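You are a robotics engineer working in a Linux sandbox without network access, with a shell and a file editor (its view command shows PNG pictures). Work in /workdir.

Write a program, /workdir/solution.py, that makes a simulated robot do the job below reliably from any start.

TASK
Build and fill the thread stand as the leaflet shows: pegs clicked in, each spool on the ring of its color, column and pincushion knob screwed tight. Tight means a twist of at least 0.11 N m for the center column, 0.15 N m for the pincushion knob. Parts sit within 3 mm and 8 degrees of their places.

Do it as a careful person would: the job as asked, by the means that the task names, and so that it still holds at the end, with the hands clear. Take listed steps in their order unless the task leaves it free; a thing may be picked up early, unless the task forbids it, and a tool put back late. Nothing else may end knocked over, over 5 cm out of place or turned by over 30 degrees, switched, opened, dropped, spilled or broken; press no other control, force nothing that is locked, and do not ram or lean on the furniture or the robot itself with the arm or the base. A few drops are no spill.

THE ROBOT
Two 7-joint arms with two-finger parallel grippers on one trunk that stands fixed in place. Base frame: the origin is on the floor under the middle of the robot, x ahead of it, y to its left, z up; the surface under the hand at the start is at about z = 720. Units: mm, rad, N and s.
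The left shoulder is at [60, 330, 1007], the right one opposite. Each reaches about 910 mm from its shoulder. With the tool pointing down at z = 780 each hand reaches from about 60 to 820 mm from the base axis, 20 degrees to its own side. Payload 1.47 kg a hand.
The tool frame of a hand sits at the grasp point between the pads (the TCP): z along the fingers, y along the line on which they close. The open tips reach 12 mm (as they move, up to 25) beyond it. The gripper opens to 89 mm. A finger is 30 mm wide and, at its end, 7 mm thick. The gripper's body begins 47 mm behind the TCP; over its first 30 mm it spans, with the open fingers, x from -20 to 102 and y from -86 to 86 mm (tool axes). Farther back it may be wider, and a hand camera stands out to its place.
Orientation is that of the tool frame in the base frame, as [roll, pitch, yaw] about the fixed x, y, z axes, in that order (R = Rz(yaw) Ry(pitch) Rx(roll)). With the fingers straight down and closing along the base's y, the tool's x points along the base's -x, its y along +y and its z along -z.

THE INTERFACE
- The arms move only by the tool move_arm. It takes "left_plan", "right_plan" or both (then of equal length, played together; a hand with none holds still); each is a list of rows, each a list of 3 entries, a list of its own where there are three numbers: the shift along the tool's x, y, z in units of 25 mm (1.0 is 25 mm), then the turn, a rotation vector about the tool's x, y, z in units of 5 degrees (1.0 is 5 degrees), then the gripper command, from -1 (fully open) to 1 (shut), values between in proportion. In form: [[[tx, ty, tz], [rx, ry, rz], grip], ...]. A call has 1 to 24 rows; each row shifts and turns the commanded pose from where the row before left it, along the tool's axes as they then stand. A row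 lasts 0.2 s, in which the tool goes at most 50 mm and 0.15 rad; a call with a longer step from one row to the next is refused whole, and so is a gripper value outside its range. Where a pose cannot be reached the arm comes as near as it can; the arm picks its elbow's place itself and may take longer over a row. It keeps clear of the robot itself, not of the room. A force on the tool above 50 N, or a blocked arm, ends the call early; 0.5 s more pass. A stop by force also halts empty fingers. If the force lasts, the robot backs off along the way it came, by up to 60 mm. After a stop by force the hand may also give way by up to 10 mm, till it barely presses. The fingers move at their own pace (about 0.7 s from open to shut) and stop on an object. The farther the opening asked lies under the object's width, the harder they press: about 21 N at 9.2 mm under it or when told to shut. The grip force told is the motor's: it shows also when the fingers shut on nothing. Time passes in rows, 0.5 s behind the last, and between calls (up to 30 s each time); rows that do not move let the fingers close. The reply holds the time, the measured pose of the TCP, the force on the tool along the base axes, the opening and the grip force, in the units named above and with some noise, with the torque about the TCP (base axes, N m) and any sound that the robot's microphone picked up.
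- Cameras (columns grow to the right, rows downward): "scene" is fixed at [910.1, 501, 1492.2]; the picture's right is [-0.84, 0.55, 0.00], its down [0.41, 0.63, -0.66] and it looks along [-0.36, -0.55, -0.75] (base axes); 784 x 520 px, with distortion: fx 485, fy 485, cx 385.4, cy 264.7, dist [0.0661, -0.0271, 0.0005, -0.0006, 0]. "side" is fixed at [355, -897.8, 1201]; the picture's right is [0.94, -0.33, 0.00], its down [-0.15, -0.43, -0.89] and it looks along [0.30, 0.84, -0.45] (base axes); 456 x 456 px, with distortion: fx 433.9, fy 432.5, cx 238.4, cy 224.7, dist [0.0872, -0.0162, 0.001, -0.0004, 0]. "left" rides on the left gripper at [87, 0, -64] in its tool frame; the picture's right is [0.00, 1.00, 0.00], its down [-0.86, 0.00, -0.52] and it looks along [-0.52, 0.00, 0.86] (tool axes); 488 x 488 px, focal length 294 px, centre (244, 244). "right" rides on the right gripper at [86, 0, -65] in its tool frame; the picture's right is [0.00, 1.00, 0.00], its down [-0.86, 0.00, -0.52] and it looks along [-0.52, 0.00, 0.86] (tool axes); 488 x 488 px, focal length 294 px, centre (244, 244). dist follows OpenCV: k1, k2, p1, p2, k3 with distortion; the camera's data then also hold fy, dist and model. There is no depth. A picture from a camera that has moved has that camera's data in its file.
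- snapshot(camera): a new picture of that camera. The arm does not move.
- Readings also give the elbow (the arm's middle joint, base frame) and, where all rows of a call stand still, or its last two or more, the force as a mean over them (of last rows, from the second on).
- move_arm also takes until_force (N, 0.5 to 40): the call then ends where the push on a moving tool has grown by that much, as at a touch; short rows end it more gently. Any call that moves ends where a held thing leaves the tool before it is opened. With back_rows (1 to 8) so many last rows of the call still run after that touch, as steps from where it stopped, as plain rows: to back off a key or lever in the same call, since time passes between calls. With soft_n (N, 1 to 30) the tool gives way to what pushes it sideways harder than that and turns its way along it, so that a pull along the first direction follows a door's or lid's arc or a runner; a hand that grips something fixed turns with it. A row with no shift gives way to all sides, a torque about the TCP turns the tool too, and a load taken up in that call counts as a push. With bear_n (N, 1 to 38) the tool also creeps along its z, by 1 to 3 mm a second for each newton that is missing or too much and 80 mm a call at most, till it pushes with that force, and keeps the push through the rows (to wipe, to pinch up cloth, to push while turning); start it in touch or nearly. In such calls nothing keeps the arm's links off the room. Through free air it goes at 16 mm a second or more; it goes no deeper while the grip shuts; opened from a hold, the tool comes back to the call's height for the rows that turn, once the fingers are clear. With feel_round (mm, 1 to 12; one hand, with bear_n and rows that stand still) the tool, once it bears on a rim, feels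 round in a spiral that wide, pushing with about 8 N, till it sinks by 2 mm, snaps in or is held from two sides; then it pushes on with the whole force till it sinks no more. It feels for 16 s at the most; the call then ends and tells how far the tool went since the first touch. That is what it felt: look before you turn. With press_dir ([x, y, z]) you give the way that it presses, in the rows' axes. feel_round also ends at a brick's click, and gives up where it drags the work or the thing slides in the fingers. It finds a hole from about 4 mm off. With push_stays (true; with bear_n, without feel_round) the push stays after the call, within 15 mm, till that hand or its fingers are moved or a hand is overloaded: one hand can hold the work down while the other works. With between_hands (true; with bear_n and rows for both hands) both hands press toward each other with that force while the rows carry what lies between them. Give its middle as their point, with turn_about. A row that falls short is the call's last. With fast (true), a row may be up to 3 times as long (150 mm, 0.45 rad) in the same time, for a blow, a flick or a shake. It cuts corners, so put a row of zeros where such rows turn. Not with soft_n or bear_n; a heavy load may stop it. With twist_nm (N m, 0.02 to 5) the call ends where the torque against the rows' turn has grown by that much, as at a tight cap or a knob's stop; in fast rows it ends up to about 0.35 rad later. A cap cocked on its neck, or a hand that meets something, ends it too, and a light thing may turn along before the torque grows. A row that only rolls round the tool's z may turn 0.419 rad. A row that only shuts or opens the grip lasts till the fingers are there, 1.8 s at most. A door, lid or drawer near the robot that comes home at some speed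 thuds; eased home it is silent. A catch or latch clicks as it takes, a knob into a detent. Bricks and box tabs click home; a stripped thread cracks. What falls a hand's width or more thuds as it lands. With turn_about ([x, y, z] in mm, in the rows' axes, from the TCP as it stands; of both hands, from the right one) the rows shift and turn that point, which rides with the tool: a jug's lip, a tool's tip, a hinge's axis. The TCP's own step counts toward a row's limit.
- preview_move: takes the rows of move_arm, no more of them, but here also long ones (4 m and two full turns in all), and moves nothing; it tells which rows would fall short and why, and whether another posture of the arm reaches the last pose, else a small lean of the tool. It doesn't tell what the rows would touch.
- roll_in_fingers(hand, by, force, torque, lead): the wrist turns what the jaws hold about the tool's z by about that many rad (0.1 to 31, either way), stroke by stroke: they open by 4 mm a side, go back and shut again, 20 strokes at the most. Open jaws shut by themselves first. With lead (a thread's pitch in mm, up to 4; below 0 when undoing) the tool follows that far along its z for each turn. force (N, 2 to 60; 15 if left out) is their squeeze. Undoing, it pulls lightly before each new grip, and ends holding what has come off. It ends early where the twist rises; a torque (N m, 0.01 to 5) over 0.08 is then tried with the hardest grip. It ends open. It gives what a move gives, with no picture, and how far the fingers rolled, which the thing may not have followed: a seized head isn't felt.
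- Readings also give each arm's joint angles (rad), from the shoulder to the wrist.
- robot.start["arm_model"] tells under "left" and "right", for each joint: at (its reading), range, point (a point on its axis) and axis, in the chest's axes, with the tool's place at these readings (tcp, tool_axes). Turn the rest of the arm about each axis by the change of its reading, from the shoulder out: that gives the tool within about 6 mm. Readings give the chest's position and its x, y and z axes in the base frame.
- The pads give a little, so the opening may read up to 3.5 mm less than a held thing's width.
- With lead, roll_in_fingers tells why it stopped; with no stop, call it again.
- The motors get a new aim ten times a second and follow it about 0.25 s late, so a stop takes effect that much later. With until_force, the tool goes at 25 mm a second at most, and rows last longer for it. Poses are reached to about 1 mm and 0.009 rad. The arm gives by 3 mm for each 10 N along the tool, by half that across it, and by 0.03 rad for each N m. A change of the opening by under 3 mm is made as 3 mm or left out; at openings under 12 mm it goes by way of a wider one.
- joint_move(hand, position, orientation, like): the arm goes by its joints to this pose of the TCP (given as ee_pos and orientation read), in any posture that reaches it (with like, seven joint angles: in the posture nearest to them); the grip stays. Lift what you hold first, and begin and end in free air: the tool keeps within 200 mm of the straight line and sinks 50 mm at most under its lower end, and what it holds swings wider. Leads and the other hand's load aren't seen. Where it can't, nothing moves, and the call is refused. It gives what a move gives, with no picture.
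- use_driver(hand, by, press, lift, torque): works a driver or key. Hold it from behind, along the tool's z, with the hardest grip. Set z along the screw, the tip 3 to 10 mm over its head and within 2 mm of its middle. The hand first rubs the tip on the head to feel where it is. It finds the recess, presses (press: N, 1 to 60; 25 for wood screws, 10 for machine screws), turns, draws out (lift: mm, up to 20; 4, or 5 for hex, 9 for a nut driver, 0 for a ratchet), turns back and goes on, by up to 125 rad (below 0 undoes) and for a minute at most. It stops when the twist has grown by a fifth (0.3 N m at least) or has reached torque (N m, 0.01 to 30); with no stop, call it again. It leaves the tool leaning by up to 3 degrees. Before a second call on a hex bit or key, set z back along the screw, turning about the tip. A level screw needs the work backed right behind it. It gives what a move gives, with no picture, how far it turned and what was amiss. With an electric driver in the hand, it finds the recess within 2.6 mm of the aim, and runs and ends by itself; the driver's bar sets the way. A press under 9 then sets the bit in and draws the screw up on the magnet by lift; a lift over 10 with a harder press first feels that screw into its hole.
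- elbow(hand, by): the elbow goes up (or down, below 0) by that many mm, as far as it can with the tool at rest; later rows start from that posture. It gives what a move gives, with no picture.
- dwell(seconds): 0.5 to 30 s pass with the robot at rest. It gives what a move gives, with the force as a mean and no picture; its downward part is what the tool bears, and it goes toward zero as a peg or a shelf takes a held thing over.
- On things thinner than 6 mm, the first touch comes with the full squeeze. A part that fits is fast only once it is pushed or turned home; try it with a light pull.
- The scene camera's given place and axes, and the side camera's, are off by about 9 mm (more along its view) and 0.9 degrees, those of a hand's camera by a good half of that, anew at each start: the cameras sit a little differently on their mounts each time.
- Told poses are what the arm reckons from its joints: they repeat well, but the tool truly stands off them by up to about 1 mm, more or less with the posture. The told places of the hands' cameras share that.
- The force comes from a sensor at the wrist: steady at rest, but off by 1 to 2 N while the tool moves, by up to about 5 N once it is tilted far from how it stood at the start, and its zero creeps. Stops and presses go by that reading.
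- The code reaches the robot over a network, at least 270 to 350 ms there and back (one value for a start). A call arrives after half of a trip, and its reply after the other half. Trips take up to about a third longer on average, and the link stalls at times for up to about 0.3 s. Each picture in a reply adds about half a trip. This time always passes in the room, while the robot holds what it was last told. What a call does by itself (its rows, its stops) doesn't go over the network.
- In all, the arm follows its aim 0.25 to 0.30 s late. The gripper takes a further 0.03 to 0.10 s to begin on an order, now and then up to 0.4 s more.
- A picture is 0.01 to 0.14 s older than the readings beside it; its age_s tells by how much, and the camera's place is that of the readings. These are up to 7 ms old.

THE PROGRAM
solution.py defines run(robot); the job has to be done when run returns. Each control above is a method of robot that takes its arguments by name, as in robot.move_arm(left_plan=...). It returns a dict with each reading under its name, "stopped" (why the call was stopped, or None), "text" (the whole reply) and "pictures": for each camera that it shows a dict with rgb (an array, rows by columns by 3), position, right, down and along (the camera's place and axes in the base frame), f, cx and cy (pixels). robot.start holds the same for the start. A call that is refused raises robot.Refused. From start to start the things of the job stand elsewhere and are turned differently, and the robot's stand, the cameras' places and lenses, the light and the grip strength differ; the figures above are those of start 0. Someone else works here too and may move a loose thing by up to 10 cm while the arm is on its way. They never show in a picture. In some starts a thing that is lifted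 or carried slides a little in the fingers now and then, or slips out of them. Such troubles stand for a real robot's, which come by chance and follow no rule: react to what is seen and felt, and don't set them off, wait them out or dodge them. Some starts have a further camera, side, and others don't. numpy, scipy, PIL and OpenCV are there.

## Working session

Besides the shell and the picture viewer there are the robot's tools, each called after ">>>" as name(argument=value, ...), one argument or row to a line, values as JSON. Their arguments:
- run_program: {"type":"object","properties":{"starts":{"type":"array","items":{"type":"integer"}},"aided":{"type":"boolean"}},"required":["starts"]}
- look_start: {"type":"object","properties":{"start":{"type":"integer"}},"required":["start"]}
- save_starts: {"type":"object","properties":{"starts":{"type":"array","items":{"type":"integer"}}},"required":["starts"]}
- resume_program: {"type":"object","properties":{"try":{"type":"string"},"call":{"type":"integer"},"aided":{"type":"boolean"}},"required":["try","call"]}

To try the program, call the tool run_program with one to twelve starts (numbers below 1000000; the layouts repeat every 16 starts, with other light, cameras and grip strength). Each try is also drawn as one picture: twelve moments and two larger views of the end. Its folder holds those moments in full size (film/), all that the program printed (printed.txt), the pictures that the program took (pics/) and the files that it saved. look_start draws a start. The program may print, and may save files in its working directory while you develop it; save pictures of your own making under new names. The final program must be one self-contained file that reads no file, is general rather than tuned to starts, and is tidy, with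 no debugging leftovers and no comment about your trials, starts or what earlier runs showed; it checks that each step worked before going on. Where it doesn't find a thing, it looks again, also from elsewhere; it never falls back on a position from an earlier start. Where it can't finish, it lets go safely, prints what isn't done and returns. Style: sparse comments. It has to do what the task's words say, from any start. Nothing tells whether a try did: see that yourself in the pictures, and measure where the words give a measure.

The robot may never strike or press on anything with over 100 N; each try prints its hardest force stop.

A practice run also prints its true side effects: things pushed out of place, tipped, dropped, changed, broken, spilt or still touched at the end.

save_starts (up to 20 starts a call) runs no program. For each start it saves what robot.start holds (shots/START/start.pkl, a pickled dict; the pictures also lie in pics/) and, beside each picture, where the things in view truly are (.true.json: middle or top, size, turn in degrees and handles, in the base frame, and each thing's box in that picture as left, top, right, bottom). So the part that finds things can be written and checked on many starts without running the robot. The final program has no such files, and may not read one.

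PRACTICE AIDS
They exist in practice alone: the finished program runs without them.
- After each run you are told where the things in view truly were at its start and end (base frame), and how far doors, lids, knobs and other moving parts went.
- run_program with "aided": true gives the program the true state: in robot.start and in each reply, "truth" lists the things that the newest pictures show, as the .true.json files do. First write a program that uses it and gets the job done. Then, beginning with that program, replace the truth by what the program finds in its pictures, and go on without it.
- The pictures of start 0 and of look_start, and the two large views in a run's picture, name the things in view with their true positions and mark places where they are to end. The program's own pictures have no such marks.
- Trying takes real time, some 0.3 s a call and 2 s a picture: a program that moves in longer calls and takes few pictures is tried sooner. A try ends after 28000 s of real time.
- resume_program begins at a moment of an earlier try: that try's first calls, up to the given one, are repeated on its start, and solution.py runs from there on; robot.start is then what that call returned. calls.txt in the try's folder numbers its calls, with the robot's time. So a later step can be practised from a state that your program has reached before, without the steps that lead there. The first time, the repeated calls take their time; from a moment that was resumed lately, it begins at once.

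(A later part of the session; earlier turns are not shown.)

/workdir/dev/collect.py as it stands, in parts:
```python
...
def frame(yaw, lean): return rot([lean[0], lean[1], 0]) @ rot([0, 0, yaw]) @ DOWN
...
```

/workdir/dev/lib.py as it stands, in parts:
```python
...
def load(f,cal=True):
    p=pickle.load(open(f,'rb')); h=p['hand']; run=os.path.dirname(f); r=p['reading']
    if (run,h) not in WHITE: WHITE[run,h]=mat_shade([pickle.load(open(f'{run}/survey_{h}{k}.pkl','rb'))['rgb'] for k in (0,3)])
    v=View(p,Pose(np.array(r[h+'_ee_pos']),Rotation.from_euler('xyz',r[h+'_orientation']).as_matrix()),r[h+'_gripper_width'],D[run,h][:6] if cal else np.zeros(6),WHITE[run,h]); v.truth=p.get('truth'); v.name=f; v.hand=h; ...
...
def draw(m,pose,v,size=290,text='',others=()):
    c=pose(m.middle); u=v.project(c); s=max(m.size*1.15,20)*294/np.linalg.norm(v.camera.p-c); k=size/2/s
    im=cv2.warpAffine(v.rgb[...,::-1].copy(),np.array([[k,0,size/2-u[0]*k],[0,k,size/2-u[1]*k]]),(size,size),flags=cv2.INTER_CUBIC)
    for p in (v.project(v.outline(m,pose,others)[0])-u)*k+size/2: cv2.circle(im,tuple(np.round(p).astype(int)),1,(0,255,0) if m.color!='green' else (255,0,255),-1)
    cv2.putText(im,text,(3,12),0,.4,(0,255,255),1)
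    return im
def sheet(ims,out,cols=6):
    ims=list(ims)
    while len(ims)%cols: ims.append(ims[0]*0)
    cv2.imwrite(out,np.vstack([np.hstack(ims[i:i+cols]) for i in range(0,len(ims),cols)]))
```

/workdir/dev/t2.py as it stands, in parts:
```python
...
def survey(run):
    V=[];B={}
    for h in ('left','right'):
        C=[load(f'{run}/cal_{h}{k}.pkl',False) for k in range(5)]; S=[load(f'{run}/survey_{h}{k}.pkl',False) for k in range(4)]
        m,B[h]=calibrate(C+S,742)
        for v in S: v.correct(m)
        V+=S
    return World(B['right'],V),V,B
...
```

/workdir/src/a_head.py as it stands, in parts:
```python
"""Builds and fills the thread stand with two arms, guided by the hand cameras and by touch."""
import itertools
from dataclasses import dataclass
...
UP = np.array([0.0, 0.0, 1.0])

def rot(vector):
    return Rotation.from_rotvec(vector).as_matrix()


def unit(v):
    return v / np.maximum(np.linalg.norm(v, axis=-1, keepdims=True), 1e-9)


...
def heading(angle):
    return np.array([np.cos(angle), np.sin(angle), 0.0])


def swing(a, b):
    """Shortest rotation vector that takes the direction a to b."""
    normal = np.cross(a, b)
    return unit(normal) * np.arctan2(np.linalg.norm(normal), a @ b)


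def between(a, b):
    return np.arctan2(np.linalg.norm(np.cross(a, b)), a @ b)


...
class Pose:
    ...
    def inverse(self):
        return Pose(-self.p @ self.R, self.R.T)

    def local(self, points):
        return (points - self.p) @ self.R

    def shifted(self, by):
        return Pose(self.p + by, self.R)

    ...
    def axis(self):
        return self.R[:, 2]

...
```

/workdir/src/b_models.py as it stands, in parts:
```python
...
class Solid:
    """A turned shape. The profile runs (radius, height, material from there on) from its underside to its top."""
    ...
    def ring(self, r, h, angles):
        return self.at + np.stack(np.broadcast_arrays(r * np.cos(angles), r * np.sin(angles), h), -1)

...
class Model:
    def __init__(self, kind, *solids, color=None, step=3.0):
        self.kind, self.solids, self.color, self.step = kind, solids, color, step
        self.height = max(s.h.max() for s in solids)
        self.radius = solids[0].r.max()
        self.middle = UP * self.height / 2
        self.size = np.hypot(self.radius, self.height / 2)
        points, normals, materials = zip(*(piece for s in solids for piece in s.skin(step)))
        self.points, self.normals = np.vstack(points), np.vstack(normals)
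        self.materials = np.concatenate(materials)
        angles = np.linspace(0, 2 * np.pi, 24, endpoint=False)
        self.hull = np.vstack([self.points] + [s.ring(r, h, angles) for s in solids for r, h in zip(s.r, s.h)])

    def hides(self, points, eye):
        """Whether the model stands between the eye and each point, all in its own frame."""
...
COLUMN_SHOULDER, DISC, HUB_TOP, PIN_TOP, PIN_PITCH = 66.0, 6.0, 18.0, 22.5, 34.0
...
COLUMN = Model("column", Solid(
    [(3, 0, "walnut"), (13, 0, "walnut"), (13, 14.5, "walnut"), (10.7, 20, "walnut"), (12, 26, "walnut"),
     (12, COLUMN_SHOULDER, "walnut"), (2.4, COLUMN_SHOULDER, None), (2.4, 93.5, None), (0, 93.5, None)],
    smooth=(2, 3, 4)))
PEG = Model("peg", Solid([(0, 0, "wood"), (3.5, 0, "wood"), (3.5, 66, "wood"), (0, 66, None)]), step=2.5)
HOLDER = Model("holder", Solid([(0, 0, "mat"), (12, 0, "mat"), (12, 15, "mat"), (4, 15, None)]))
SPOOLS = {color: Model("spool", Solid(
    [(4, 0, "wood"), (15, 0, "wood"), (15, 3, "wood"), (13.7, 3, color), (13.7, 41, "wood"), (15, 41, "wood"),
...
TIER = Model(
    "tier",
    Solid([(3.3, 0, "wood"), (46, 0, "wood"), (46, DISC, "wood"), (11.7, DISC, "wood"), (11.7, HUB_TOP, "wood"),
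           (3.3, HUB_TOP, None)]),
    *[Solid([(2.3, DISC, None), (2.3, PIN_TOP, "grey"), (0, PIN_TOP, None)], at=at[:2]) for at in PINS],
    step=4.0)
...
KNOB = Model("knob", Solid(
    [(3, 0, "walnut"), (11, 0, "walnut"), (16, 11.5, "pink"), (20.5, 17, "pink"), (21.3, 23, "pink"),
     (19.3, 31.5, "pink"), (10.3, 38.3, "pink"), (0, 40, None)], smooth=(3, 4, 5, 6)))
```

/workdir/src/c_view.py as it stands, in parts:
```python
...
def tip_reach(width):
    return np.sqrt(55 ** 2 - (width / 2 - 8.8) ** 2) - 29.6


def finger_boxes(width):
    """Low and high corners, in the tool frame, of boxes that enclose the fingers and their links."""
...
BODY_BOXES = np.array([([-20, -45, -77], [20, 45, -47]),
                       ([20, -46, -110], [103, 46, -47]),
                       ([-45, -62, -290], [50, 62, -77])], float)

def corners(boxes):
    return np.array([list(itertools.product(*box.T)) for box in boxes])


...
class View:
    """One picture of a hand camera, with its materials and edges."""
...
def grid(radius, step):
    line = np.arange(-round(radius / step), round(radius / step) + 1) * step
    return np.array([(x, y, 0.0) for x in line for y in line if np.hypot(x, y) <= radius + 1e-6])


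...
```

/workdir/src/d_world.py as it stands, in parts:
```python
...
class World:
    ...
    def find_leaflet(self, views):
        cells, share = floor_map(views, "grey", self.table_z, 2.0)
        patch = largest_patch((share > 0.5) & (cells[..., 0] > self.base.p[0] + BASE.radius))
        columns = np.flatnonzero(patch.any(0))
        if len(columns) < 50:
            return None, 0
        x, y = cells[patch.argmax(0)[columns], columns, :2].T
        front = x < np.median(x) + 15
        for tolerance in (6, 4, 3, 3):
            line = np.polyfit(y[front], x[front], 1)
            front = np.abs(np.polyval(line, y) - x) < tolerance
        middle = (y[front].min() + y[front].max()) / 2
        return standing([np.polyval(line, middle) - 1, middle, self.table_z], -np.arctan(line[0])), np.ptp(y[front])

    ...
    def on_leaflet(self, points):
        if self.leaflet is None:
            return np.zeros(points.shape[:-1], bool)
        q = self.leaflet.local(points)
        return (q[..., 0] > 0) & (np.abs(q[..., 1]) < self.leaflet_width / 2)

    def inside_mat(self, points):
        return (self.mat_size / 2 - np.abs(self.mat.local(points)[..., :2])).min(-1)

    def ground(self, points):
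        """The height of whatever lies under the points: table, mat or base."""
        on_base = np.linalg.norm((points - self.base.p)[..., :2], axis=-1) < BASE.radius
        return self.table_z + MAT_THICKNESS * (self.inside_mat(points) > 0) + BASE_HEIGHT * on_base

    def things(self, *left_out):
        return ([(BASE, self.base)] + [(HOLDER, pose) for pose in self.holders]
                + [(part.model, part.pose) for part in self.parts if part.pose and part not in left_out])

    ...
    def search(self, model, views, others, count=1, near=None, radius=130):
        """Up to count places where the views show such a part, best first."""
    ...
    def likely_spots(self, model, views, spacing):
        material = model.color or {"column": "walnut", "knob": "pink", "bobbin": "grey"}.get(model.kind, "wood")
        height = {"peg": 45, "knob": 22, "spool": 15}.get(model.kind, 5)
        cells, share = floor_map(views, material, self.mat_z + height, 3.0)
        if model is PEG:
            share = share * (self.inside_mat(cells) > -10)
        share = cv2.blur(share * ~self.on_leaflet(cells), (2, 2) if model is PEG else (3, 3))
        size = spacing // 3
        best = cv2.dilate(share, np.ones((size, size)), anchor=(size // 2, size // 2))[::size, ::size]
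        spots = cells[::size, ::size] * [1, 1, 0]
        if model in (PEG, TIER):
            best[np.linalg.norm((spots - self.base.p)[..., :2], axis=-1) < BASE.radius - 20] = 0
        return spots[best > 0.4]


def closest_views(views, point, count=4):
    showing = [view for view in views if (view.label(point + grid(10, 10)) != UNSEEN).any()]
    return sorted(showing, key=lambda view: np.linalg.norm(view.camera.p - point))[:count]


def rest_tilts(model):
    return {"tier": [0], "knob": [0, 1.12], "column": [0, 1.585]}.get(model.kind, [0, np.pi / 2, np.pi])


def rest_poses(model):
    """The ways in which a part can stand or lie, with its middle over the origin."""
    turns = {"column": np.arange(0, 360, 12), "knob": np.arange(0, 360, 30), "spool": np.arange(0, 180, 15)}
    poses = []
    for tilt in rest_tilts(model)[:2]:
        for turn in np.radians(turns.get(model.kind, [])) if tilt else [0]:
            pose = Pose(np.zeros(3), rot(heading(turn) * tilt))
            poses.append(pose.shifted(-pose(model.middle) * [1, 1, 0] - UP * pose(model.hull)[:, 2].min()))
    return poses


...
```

```bash
cd /workdir; python3 - <<'E'
import re
s=open('src/b_models.py').read()
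s=s.replace('(2.4, COLUMN_SHOULDER, None), (2.4, 93.5, None)','(2.4, COLUMN_SHOULDER, "grey"), (2.4, 93.5, None)')
s=s.replace('''SPOOLS = {''','''RACKED_PEG = Model("peg", Solid(
    [(0, 0, None), (12, 0, "mat"), (12, 15, "mat"), (3.5, 15, "wood"), (3.5, 66, "wood"), (0, 66, None)]), step=2.5)
SPOOLS = {''')
open('src/b_models.py','w').write(s)
s=open('src/d_world.py').read()
s=s.replace('''        middle = (y[front]''','''        front = np.abs(np.polyval(line, y) - x) < 14
        middle = (y[front]''')
s=s.replace('''        if model is PEG:
            share = share * (self.inside_mat(cells) > -10)
        share = cv2.blur(share * ~self.on_leaflet(cells), (2, 2) if model is PEG else (3, 3))''','''        if model.kind == "peg":
            share = share * (self.inside_mat(cells) > 0)
        share = cv2.blur(share * ~self.on_leaflet(cells), (2, 2) if model.kind == "peg" else (3, 3))''')
s=s.replace('''height = {"peg": 45, "knob": 22, "spool": 15}.get(model.kind, 5)''','''height = 45 if model is RACKED_PEG else {"knob": 22, "spool": 15}.get(model.kind, 4)''')
s=s.replace("if model in (PEG, TIER):","if model in (RACKED_PEG, TIER):")
s=s.replace('''    return {"tier": [0], "knob": [0, 1.12], "column": [0, 1.585]}.get(model.kind, [0, np.pi / 2, np.pi])''','''    return {RACKED_PEG: [0], TIER: [0], KNOB: [0, 1.12], COLUMN: [0, 1.585]}.get(model, [0, np.pi / 2, np.pi])''')
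s=s.replace('''    turns = {"column": np.arange(0, 360, 12), "knob": np.arange(0, 360, 30), "spool": np.arange(0, 180, 15)}
''','''    turns = {COLUMN: range(0, 360, 12), KNOB: range(0, 360, 30), PEG: range(0, 180, 6)}.get(model, range(0, 180, 15))
''')
s=s.replace("np.radians(turns.get(model.kind, [])) if tilt","np.radians(turns) if tilt")
open('src/d_world.py','w').write(s)
E
cat > dev/t3.py <<'E'
import sys; sys.path.insert(0,'dev')
from t2 import *
ims=[]
for s in (1,4,5,8,12,15,7,11):
    run=f'runs/005_start{s}'; w,V,B=survey(run); p,sc=w.search(KNOB,V,w.things())[0]; c=p(KNOB.middle)
    H=[load(f) for f in sorted(glob.glob(run+'/hover_*knob*'))]+closest_views(V,c)
    ims+=[draw(KNOB,p,H[i%len(H)],215,'%s %.2f %d'%(s,sc,np.degrees(p.tilt))) for i in range(4)]
sheet(ims,'tmp/a.png',8)
E
python3 dev/t3.py
```

```text
(no output)
```

View /workdir/tmp/a.png

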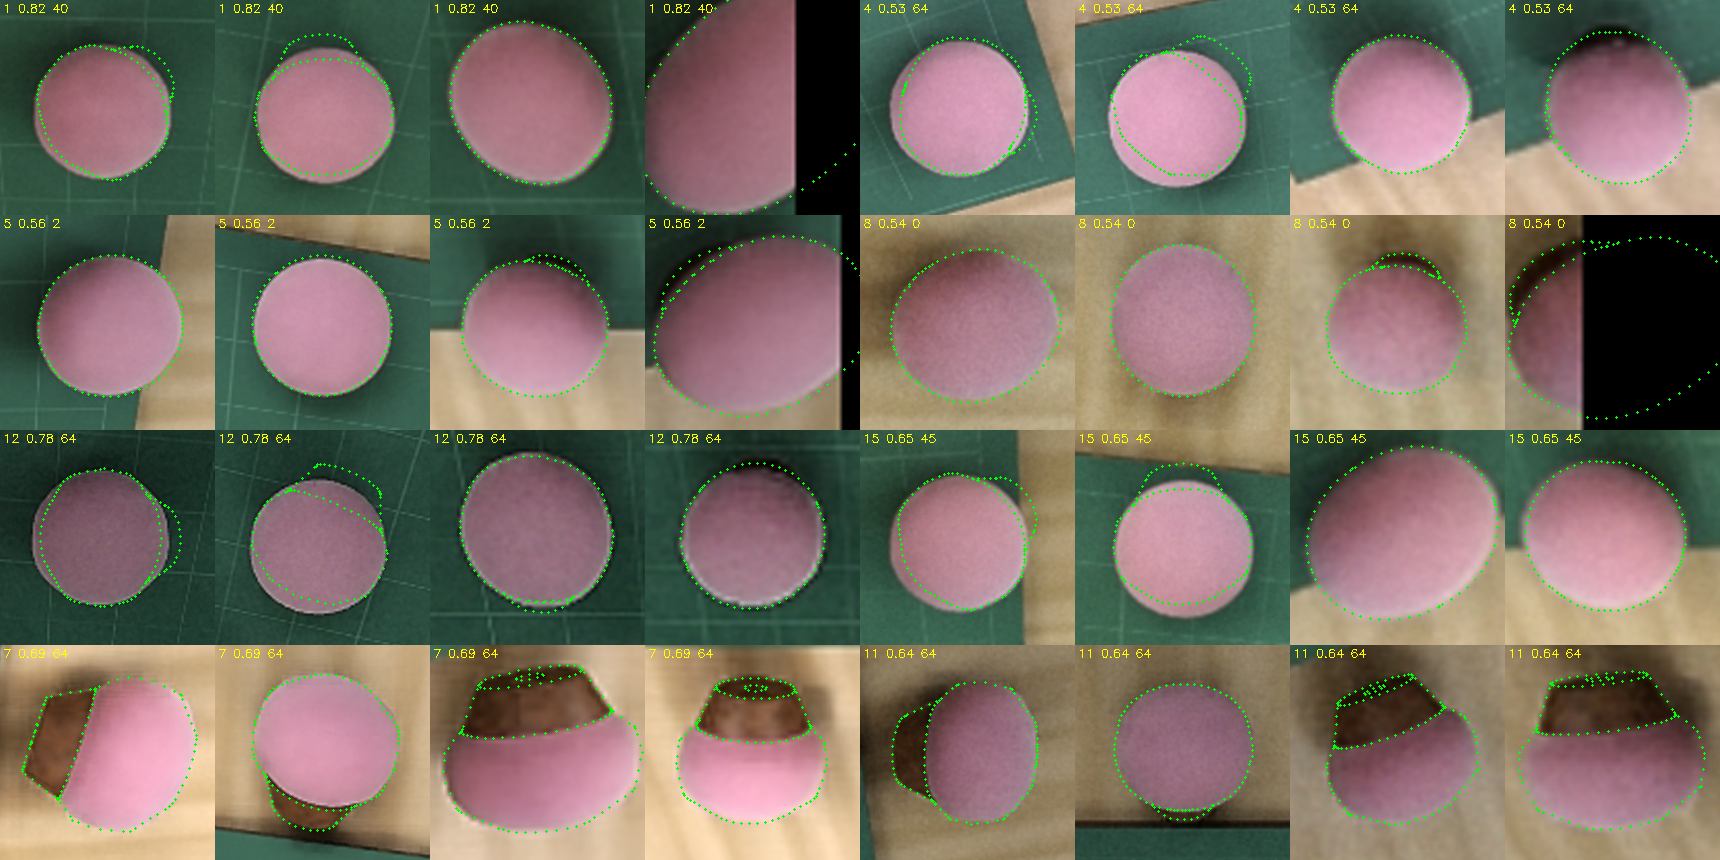

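```bash
cd /workdir; cat > src/e_arm.py <<'E'
# ---------------------------------------------------------------- the arms

FULL_OPEN = 89.0
DOWN = np.diag([-1.0, 1.0, -1.0])
LENS = np.array([87.0, 0.0, -64.0])
WRIST_BACK, WRIST_OFFSET, MAX_STRETCH = 247.0, 76.0, 639.0
ROW_SHIFT, ROW_TURN, MAX_ROWS = 47.0, 0.14, 24


class Trouble(Exception):
    """A step didn't work out."""


def tool_pose(coords):
    """Coords are the TCP's place, its yaw, and its lean about the base's x and y."""
    return Pose(np.array(coords[:3], float), rot([*coords[4:], 0]) @ rot(UP * coords[3]) @ DOWN)


def row(start, end, opening):
    turn = Rotation.from_matrix(start.R.T @ end.R).as_rotvec(degrees=True)
    return [(start.local(end.p) / 25).tolist(), (turn / 5).tolist(), float(np.clip(1 - 2 * opening / FULL_OPEN, -1, 1))]


class Arm:
    def __init__(self, robot, name):
        self.robot, self.name, self.side = robot, name, 1 if name == "left" else -1
        self.shoulder = np.array(robot.start["chest position"]) + [60, 330 * self.side, 0]
        self.opening = FULL_OPEN
        self.mount, self.white = np.zeros(6), None
        self.held = self.hold = None
        self.read(robot.start)

    def read(self, reply, trust=0.0):
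        """Takes in the readings. Trust is the weight of the reckoned aim against the measured pose."""
        self.reply = reply
        self.pose = Pose(np.array(reply[f"{self.name}_ee_pos"], float),
                         Rotation.from_euler("xyz", reply[f"{self.name}_orientation"]).as_matrix())
        self.width = reply[f"{self.name}_gripper_width"]
        self.force = np.array(reply[f"{self.name}_ft_force"])
        self.torque = np.array(reply[f"{self.name}_wrist_torque"])
        if trust:
            miss = Rotation.from_matrix(self.aim.R @ self.pose.R.T).as_rotvec()
            self.aim = Pose(self.pose.p + np.clip(trust * (self.aim.p - self.pose.p), -0.7, 0.7),
                            rot(trust * miss) @ self.pose.R)
        else:
            self.aim = self.pose
        log_reply(self, reply)  # dbg

    def wrist(self, pose):
        return pose.p - WRIST_BACK * pose.axis - self.shoulder

    def bearing(self, pose):
        x, y, _ = self.wrist(pose)
        return np.arctan2(y, x)

    def winding(self, pose):
        """How far the last joint is turned from its end stop, at which the camera faces the shoulder."""
        x = rot(swing(pose.axis, -UP)) @ pose.R[:, 0]
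        return (self.side * (np.arctan2(-x[1], -x[0]) - self.bearing(pose)) + 0.1) % (2 * np.pi) - 0.1

    def coords(self, pose):
        return np.r_[pose.p, self.bearing(pose) + self.side * self.winding(pose), swing(-UP, pose.axis)[:2]]

    def stretch(self, pose):
        wrist = self.wrist(pose)
        along = wrist @ pose.axis
        return np.hypot(along, np.linalg.norm(wrist - along * pose.axis) - WRIST_OFFSET)

    def reaches(self, pose):
        margin = 0.25 + 0.5 * between(pose.axis, -UP)
        return (self.stretch(pose) < MAX_STRETCH and np.linalg.norm(self.wrist(pose)[:2]) > 270
                and margin < self.winding(pose) < 5.9 - margin)

    def drawn_in(self, pose):
        while self.stretch(pose) > MAX_STRETCH - 2:
            pose = pose.shifted(-3 * heading(self.bearing(pose)))
        return pose

    def facing(self, point, winding, pitch=0.0):
        """The tool pointing down at a place, with its camera tipped up by the pitch."""
        x, y, _ = np.array(point, float) - self.shoulder
        pose = tool_pose([*point, np.arctan2(y, x) + self.side * winding, 0, 0])
        return pose @ Pose(np.zeros(3), rot([0, pitch, 0]))

    def steps(self, start, waypoints, shift=ROW_SHIFT, turn=ROW_TURN):
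        poses = [start]
        for goal in waypoints:
            a, b = self.coords(poses[-1]), self.coords(goal)
            count = max(np.linalg.norm((b - a)[:3]) / shift, (np.linalg.norm((b - a)[3:]) + 1e-6) / turn)
            poses += [tool_pose(c) for c in np.linspace(a, b, int(np.ceil(count)) + 1)[1:]]
        return poses

    def move(self, *waypoints, opening=None, shift=ROW_SHIFT, rest=0, **options):
        """Goes through the waypoints; False if a touch or a limit ended that early."""
        self.opening = self.opening if opening is None else opening
        poses = self.steps(self.aim, waypoints, shift)
        poses += poses[-1:] * rest
        for i in range(0, len(poses) - 1, MAX_ROWS):
            piece = poses[i:i + MAX_ROWS + 1]
            plan = [row(a, b, self.opening) for a, b in zip(piece, piece[1:])]
            reply = self.robot.move_arm(**{f"{self.name}_plan": plan}, **options)
            arrived = not reply["stopped"] and "out of reach" not in reply["text"]
            self.aim = piece[-1]
            self.read(reply, 0.7 * (arrived and "bear_n" not in options))
            if not arrived:
                return False
        return True

    def go(self, *waypoints, **options):
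        if not self.move(*waypoints, **options):
            raise Trouble(f"the {self.name} arm didn't get there ({self.reply['stopped'] or 'out of reach'})")

    def grip(self, opening):
        self.move(opening=opening, rest=1)

    def fine(self, goal, point=np.zeros(3)):
        """Brings a point that rides with the tool right over its place in the goal pose."""
        for _ in range(3):
            miss = goal(point) - self.pose(point)
            if np.linalg.norm(miss[:2]) < 0.4:
                break
            self.go(self.aim.shifted(0.8 * miss), rest=1)

    def press(self, force, **options):
        self.move(rest=options.pop("rest", 3), bear_n=force, press_dir=(-UP @ self.aim.R).tolist(), **options)

    def could(self, *waypoints):
        poses = self.steps(self.aim, waypoints, 2000, 1.5)[:MAX_ROWS + 1]
        plan = [row(a, b, self.opening) for a, b in zip(poses, poses[1:])]
        try:
            text = self.robot.preview_move(**{f"{self.name}_plan": plan})["text"]
        except self.robot.Refused:
            return True
        log("preview", text)  # dbg
        return "short" not in text or "no row" in text

    def snapshot(self):
        return self.robot.snapshot(camera=self.name)["pictures"][self.name], self.pose, self.width

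    def look(self):
        view = View(*self.snapshot(), self.mount, self.white)
        log_view(self, view)  # dbg
        return view


E
cat > src/f_plan.py <<'E'
# ---------------------------------------------------------------- grasps and paths

@dataclass
class Zone:
    """A stretch of a part's axis that the pads can hold, and where along it and how deep they best do so."""
    low: float
    high: float
    width: float
    height: float
    depth: float


ZONES = {
    "column": [Zone(27, 66, 24, 52, 12), Zone(68, 93, 4.8, 84, 8)],
    "peg": [Zone(20, 66, 7, 54, 9)],
    "spool": [Zone(0, 44, 30, 32, 12)],
    "tier": [Zone(DISC, HUB_TOP, 23.4, 12, 4.2)],
    "bobbin": [Zone(0, 11.5, 20.6, 6, 4.2)],
    "knob": [Zone(17, 27, 42.6, 22, 10)],
}
SPINS = np.radians(np.arange(0, 360, 10))


@dataclass
class Grasp:
    zone: Zone
    pitch: float
    depth: float

    def tool(self, spin):
        """The tool's pose in the part's frame."""
        R = rot(UP * spin) @ DOWN @ rot([0, self.pitch, 0])
        return Pose(UP * self.zone.height - R[:, 2] * (tip_reach(self.zone.width) - self.depth), R)

    def contact(self):
        """The length of the part's axis that lies between the pads."""
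        x, _, z = self.tool(0).local(np.arange(self.zone.low, self.zone.high, 0.5)[:, None] * UP).T
        return 0.5 * ((np.abs(x) < 14) & (z < tip_reach(self.zone.width) - 2)).sum()


@dataclass
class Plan:
    arm: Arm
    grasp: Grasp
    start: Pose
    pick: Pose
    opening: float
    goal: Pose
    place: Pose


class Room:
    """Tells how much space the gripper has."""

    def __init__(self, world, *left_out):
        self.world = world
        self.points = np.vstack([pose(model.cloud) for model, pose in world.things(*left_out)] + [world.leaflet_points])

    def around(self, point, radius=330):
        nearby = copy.copy(self)
        nearby.points = self.points[np.linalg.norm(self.points - point, axis=1) < radius]
        return nearby

    def gaps(self, pose, opening, margin=1.0, points=None):
        boxes = np.vstack([finger_boxes(opening)[:4] + np.outer([-1, 1], [margin, margin, 0]),
                           BODY_BOXES + np.array([[-4], [4]])])
        q = pose.local(self.points if points is None else points)
        q[:, 1] = np.abs(q[:, 1])
        q = q[((q > boxes[:, 0].min(0) - 25) & (q < boxes[:, 1].max(0) + 25)).all(1)][:, None]
        outside = np.maximum(np.maximum(boxes[:, 0] - q, q - boxes[:, 1]), 0)
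        return np.r_[np.sqrt((outside ** 2).sum(-1).min(1, initial=625)), 25]

    def headroom(self, pose, opening):
        fingers, body = pose(corners(finger_boxes(opening))), pose(corners(BODY_BOXES))
        return min((fingers[..., 2] - self.world.ground(fingers)).min(), body[..., 2].min() - self.world.mat_z - 8)

    def clearance(self, pose, opening, held=None, hold=None):
        gap = min(self.gaps(pose, opening).min(), self.headroom(pose, opening))
        if held:
            x, y, z = (pose @ hold).local(self.points).T
            beside, beyond = np.hypot(x, y) - held.radius, np.maximum(-z, z - held.height)
            gap = min(gap, np.hypot(np.maximum(beside, 0), np.maximum(beyond, 0)).min(initial=25),
                      (pose @ hold)(held.cloud)[:, 2].min() - self.world.mat_z)
        return gap

    def crowding(self, pose, opening, shut, ways, own):
        """A cost that grows as things come close to the gripper at and on its ways to the pose; inf at a clash."""
        if min(self.headroom(pose, opening), self.headroom(pose, shut)) < 0.9:
            return np.inf
        cost = 0
        for shift in [np.zeros(3)] + [way * distance for way in ways for distance in (12, 26, 45)]:
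            gaps = self.gaps(pose.shifted(shift), opening)
            if gaps.min() < 1 or self.gaps(pose.shifted(shift), opening, 0, own).min() < 0.9:
                return np.inf
            cost = max(cost, np.exp(-gaps.min() / 6) + 0.2 * np.log1p(np.exp(-gaps / 4).sum()))
        return cost


def release_opening(zone):
    return max(zone.width + 7, 13)


def best_pick(arm, room, model, start, grasp, spins=SPINS):
    """The cost, tool pose and opening of the best way to take a part with this grasp."""
    best, own = (np.inf, None, None), start(model.cloud)
    for spin in spins:
        pose = start @ grasp.tool(spin)
        if pose.axis[2] > -0.45 or not (arm.reaches(pose) and arm.reaches(pose.shifted(20 * UP))):
            continue
        for spare in (14, 9, 6):
            opening = max(grasp.zone.width + spare, 12.5)
            cost = room.crowding(pose, opening, grasp.zone.width, [-pose.axis, UP], own)
            cost += 2 / spare + 0.04 * abs(arm.winding(pose) - 2) + 2 * abs(pose.R[2, 1]) * (start.tilt > 0.5)
            if cost < best[0]:
                best = cost, pose, opening
    return best


def best_place(arm, room, model, goal, grasp, spins, winding):
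    best, own = (np.inf, None), goal(model.cloud)
    for spin in spins:
        pose = goal @ grasp.tool(spin)
        lift = UP * (model.height + 20 if model.kind == "spool" else 30)
        if abs(pose.R[2, 1]) < 0.1 and pose.axis[2] < -0.1 and arm.reaches(pose) and arm.reaches(pose.shifted(lift)):
            cost = room.crowding(pose, release_opening(grasp.zone), grasp.zone.width, [UP], own)
            cost += 0.05 * abs(arm.winding(pose) - winding) + max(arm.stretch(pose) - 600, 0) / 200
            if cost < best[0]:
                best = cost, pose
    return best


def either_way_up(part):
    """The poses that the part can be taken to have, as some have two like ends."""
    if part.model.kind in ("spool", "peg", "bobbin"):
        poses = [part.pose, part.pose @ Pose(UP * part.model.height, DOWN)]
        return [pose for pose in poses if pose.tilt < 2]
    return [part.pose]


def plans(arms, world, part, goals, pitches, least_contact, keyed=False):
    """Ways to carry the part to one of the goals with one grasp, the likeliest first."""
    model, room = part.model, Room(world, part)
    near_start, near_goals = room.around(part.centre), [room.around(goal.p) for goal in goals]
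    for group in pitches:
        options = []
        for arm, zone, pitch, start in itertools.product(arms, ZONES[model.kind], group, either_way_up(part)):
            for depth in np.arange(zone.depth, -4, -max(zone.depth / 5, 1)):
                grasp = Grasp(zone, np.radians(pitch), depth)
                if grasp.contact() < min(least_contact, (zone.high - zone.low) * least_contact / 25):
                    break
                pick_cost, pick, opening = best_pick(arm, near_start, model, start, grasp)
                if pick is None:
                    continue
                spin = (start.inverse() @ pick @ grasp.tool(0).inverse()).yaw
                spins = spin + np.arange(4) * np.pi / 2 if keyed else SPINS
                places = [(*best_place(arm, near, model, goal, grasp, spins, arm.winding(pick)), goal)
                          for goal, near in zip(goals, near_goals)]
                cost, place, goal = min(places, key=lambda option: option[0])
                if place is not None:
                    cost += pick_cost + 4 / grasp.contact() + 0.7 * (zone is not ZONES[model.kind][0])
                    cost += max(arm.stretch(pick) - 560, 0) / 300
                    options.append((cost, Plan(arm, grasp, start, pick, opening, goal, place)))
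                    break
        yield from (plan for _, plan in sorted(options, key=lambda option: option[0]))


def free_spots(world, part, count=3):
    """Roomy places on the mat that both hands reach."""
    points = Room(world, part).points[::3, :2]
    spots = world.mat(grid(460, 20))
    reach = np.hypot(spots[:, 0] - 60, np.abs(spots[:, 1]) + 330)
    spots = spots[(world.inside_mat(spots) > part.model.radius + 8) & (reach < 720)]
    space = np.linalg.norm(spots[:, None, :2] - points, axis=-1).min(1) - part.model.radius
    chosen = []
    for i in np.argsort(-space):
        if space[i] > 4 and len(chosen) < count and all(np.linalg.norm(spots[i] - spot) > 50 for spot in chosen):
            chosen.append(spots[i])
    return chosen


def route(arm, room, start, goal, opening, held=None, hold=None):
    """Waypoints from the start to the goal that keep clear of things and within reach."""
    ends = [min(room.clearance(pose, opening, held, hold) - 0.5, 14) for pose in (start, goal)]

    def at(pose, z, back):
        return arm.drawn_in(Pose(np.r_[min(pose.p[0], max(pose.p[0] - back, 520)), pose.p[1], z], pose.R))

    def shortfall(waypoints):
        worst = 0
        for pose in arm.steps(start, waypoints, 18, 0.15)[1:]:
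            wanted = min(14, *(gap + 0.15 * np.linalg.norm(pose.p - end.p) for gap, end in zip(ends, (start, goal))))
            worst = max(worst, wanted - room.clearance(pose, opening, held, hold), arm.stretch(pose) - MAX_STRETCH - 3)
            if worst > 15:
                break
        return worst

    top, tried = max(start.p[2], goal.p[2]), []
    options = [[goal]] + [[at(start, top + rise, back), at(goal, top + rise, back), goal]
                          for back in (0, 60, 130) for rise in (0, 30, 65, 110, 160) if top + rise < 1030]
    options += [[at(start, start.p[2] + 30, 0), at(start, z, 130), at(goal, z, 130), at(goal, goal.p[2] + 30, 0), goal]
                for z in (top + 50, 960)]
    for waypoints in options:
        tried.append((shortfall(waypoints), waypoints))
        if tried[-1][0] <= 0:
            break
    return min(tried, key=lambda option: option[0])


E
python3 - <<'E'
s=open('/workdir/src/b_models.py').read()
s=s.replace('''        self.hull = np.vstack([self.points] + [s.ring(r, h, angles) for s in solids for r, h in zip(s.r, s.h)])
''','''        self.hull = np.vstack([self.points] + [s.ring(r, h, angles) for s in solids for r, h in zip(s.r, s.h)])
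        self.cloud = self.hull[np.unique(np.round(self.hull / (1.4 * step)), axis=0, return_index=True)[1]]
''')
s=s.replace("np.vstack([self.points] + [s.ring(r, h, angles) for s in solids for r, h in zip(s.r, s.h)])","np.vstack([s.ring(r, h, angles) for s in solids for r, h in zip(s.r, s.h)] + [self.points])")
open('/workdir/src/b_models.py','w').write(s)
s=open('/workdir/src/a_head.py').read()
s=s.replace("import itertools","import copy\nimport itertools")
s=s.replace('''def rot(vector):
    return Rotation.from_rotvec(vector).as_matrix()
''','''def rot(vector):
    return cv2.Rodrigues(np.array(vector, float))[0]
''')
s=s.replace('''    normal = np.cross(a, b)
    return unit(normal) * np.arctan2(np.linalg.norm(normal), a @ b)
''','''    normal = np.array([a[1] * b[2] - a[2] * b[1], a[2] * b[0] - a[0] * b[2], a[0] * b[1] - a[1] * b[0]])
    sine = np.sqrt(normal @ normal)
    return normal * np.arctan2(sine, a @ b) / max(sine, 1e-12)
''')
s=s.replace("    return np.arctan2(np.linalg.norm(np.cross(a, b)), a @ b)","    return np.arccos(min(max(a @ b, -1.0), 1.0))")
open('/workdir/src/a_head.py','w').write(s)
s=open('/workdir/src/c_view.py').read()
s=s.replace('''def corners(boxes):
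    return np.array([list(itertools.product(*box.T)) for box in boxes])
''','''def corners(boxes):
    return boxes[:, list(itertools.product((0, 1), repeat=3)), [0, 1, 2]]
''')
open('/workdir/src/c_view.py','w').write(s)
E
python3 - <<'E'
import pickle
s=pickle.load(open('/workdir/shots/0/start.pkl','rb')); print([k for k in s]); print(s['arm_model']['right']); print(s['chest position'])
import numpy as np
print([ (pickle.load(open(f'/workdir/shots/{i}/start.pkl','rb'))['chest position'], pickle.load(open(f'/workdir/shots/{i}/start.pkl','rb'))['chest axes'][0]) for i in range(0,16,2)])
E
grep -h "^go" runs/005_start1/printed.txt | tail -22 | cut -c1-200
```

```text
['stopped', 'text', 'clock', 'left_ee_pos', 'left_orientation', 'left_ft_force', 'left_wrist_torque', 'left_gripper_width', 'left_grip_force', 'left_joint angles', 'left_elbow', 'right_ee_pos', 'right_orientation', 'right_ft_force', 'right_wrist_torque', 'right_gripper_width', 'right_grip_force', 'right_joint angles', 'right_elbow', 'chest position', 'chest axes', 'pictures', 'arm_model']
{'at': [1.39766, -0.57945, -0.83409, 2.16718, -0.42254, 1.40551, -2.40646], 'range': [[-3.05433, 3.05433], [-2.02458, 2.05949], [-3.05433, 3.05433], [-0.05236, 3.15905], [-3.05433, 3.05433], [-1.65806, 3.10669], [-3.05433, 3.05433]], 'point': [[60.0, -330.0, 0.0], [60.0, -330.0, 0.0], [32.4, -488.0, 245.2], [75.7, -465.7, 264.5], [358.0, -257.2, 277.4], [358.0, -257.2, 277.4], [414.6, -206.6, 180.4]], 'axis': [[0.0, 0.0, 1.0], [-0.9851, 0.1723, 0.0], [-0.0943, -0.5394, 0.8367], [-0.5551, 0.7262, 0.4056], [0.7367, 0.6556, -0.1656], [-0.6646, 0.7472, 0.0013], [-0.0017, 0.0002, -1.0]], 'slides': [False, False, False, False, False, False, False], 'tcp': [414.4, -206.6, 30.6], 'tool_axes': [[-1.0, 0.0082, 0.0017], [0.0082, 1.0,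 0.0002], [-0.0017, 0.0002, -1.0]]}
[0.4, 0.0, 1006.9]
[([0.4, 0.0, 1006.9], [1.0, -0.0004, 0.0]), ([0.1, -0.0, 1007.0], [1.0, -0.0004, 0.0]), ([0.1, -0.1, 1006.8], [1.0, -0.0004, 0.0]), ([0.0, -0.0, 1006.9], [1.0, -0.0004, 0.0]), ([-0.1, 0.0, 1006.9], [1.0, 0.0, 0.0]), ([-0.1, -0.0, 1007.1], [1.0, -0.0004, 0.0]), ([0.1, 0.1, 1006.9], [1.0, -0.0004, 0.0]), ([-0.0, -0.0, 1006.9], [1.0, -0.0004, 0.0])]
go {'right': [494.16, -309.34, 847.37, -3.05, 0.01, -0.15]} 5 35.5 wall 2.4 57 [] [[-0.579, -0.014, 0.625, 2.491, 0.033, 0.504, -0.07]]
go {'right': [633.15, -359.96, 840.0, -3.15, -0.0, -0.15]} 4 38.4 wall 2.1 60 [] [[-0.487, 0.447, 0.468, 1.93, -0.298, 0.681, 0.154]]
go {'right': [638.99, -349.14, 840.0, -1.75, -0.0, 0.0]} 11 41.9 wall 3.8 65 [] [[-0.625, 0.628, 0.714, 1.719, -0.478, 0.977, -1.115]]
go {'right': [498.9, -298.0, 846.83, -1.65, -0.0, 0.0]} 4 44.1 wall 1.8 68 [] [[-0.908, 0.154, 0.99, 2.318, -0.202, 0.75, -1.264]]
go {'right': [680.05, -226.34, 850.83, -1.55, -0.0, -0.0]} 5 46.6 wall 2.1 72 [] [[-0.365, 0.796, 0.749, 1.44, -0.564, 1.129, -1.112]]
go {'right': [758.43, -228.51, 840.0, -1.57, -0.0, 0.0]} 2 48.4 wall 1.4 74 [] [[-0.106, 1.131, 0.642, 0.778, -0.583, 1.367, -1.232]]
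go {'right': [547.85, -154.17, 857.83, -1.38, -0.0, -0.0]} 5 51.5 wall 2.9 78 [] [[-0.513, 0.469, 0.942, 1.983, -0.482, 0.925, -1.087]]
go {'right': [450.0, -400.0, 950.0, -1.5, 0.0, 0.0]} 6 54.0 wall 1.8 81 [] [[-1.061, -0.33, 0.817, 2.32, 0.281, 1.072, -2.059]]
go {'left': [606.32, -5.83, 840.0, -0.23, -0.07, -0.29]} 11 57.9 wall 3.8 85 [] [[0.71, 0.545, -0.161, 1.775, -0.037, 0.55, -2.758]]
go {'left': [616.71, -29.27, 875.11, 0.47, 0.0, -0.0]} 6 61.2 wall 2.8 89 [] [[0.696, 0.77, -0.194, 1.208, 0.148, 1.175, -2.178]]
go {'left': [640.66, -25.15, 840.83, 1.17, 0.0, -0.0]} 6 63.7 wall 2.0 92 [] [[0.735, 0.909, -0.323, 1.087, 0.271, 1.185, -1.548]]
go {'left': [646.58, -20.16, 850.48, 1.87, -0.1, -0.03]} 6 66.2 wall 2.2 96 [] [[0.792, 0.85, -0.436, 1.213, 0.443, 1.093, -0.967]]
go {'left': [625.26, -2.22, 840.0, 2.57, -0.19, -0.29]} 6 68.7 wall 2.1 99 [] [[1.005, 0.639, -0.543, 1.752, 0.62, 0.541, -0.454]]
go {'left': [546.48, 136.57, 858.37, 2.72, -0.06, -0.14]} 4 70.8 wall 1.9 102 [] [[1.152, 0.321, -0.801, 2.126, 0.382, 0.668, -0.319]]
go {'left': [476.46, 170.53, 847.37, 2.73, -0.06, -0.14]} 2 72.5 wall 1.2 104 [] [[1.299, 0.033, -0.929, 2.445, 0.059, 0.525, -0.082]]
go {'left': [464.2, 277.65, 840.0, 2.97, -0.03, -0.15]} 3 74.4 wall 1.3 107 [] [[1.18, -0.154, -1.08, 2.578, -0.265, 0.497, 0.15]]
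go {'left': [801.24, 291.2, 840.0, 3.05, -0.01, -0.15]} 8 78.2 wall 3.1 111 [] [[0.304, 1.145, -0.634, 0.791, 0.623, 1.196, -0.251]]
go {'left': [763.98, 282.03, 840.0, 1.65, 0.0, 0.0]} 11 82.5 wall 3.9 116 [] [[0.264, 1.082, -0.466, 0.815, 0.421, 1.316, -1.571]]
go {'left': [468.0, 265.96, 840.0, 1.57, 0.0, 0.0]} 7 85.3 wall 2.2 120 [] [[0.796, 0.021, -0.641, 2.426, 0.023, 0.702, -1.435]]
go {'left': [477.41, 158.27, 846.83, 1.33, 0.0, -0.0]} 3 87.2 wall 1.6 122 [] [[0.878, 0.131, -0.492, 2.276, 0.086, 0.75, -1.475]]
go {'left': [547.27, 124.3, 857.83, 1.32, 0.0, -0.0]} 2 88.9 wall 1.9 125 [] [[0.866, 0.367, -0.506, 1.951, 0.225, 0.88, -1.578]]
go {'left': [450.0, 400.0, 950.0, 1.5, 0.0, 0.0]} 7 92.4 wall 3.1 129 [] [[0.649, -0.312, -0.77, 2.32, -0.246, 1.065, -1.623]]
```

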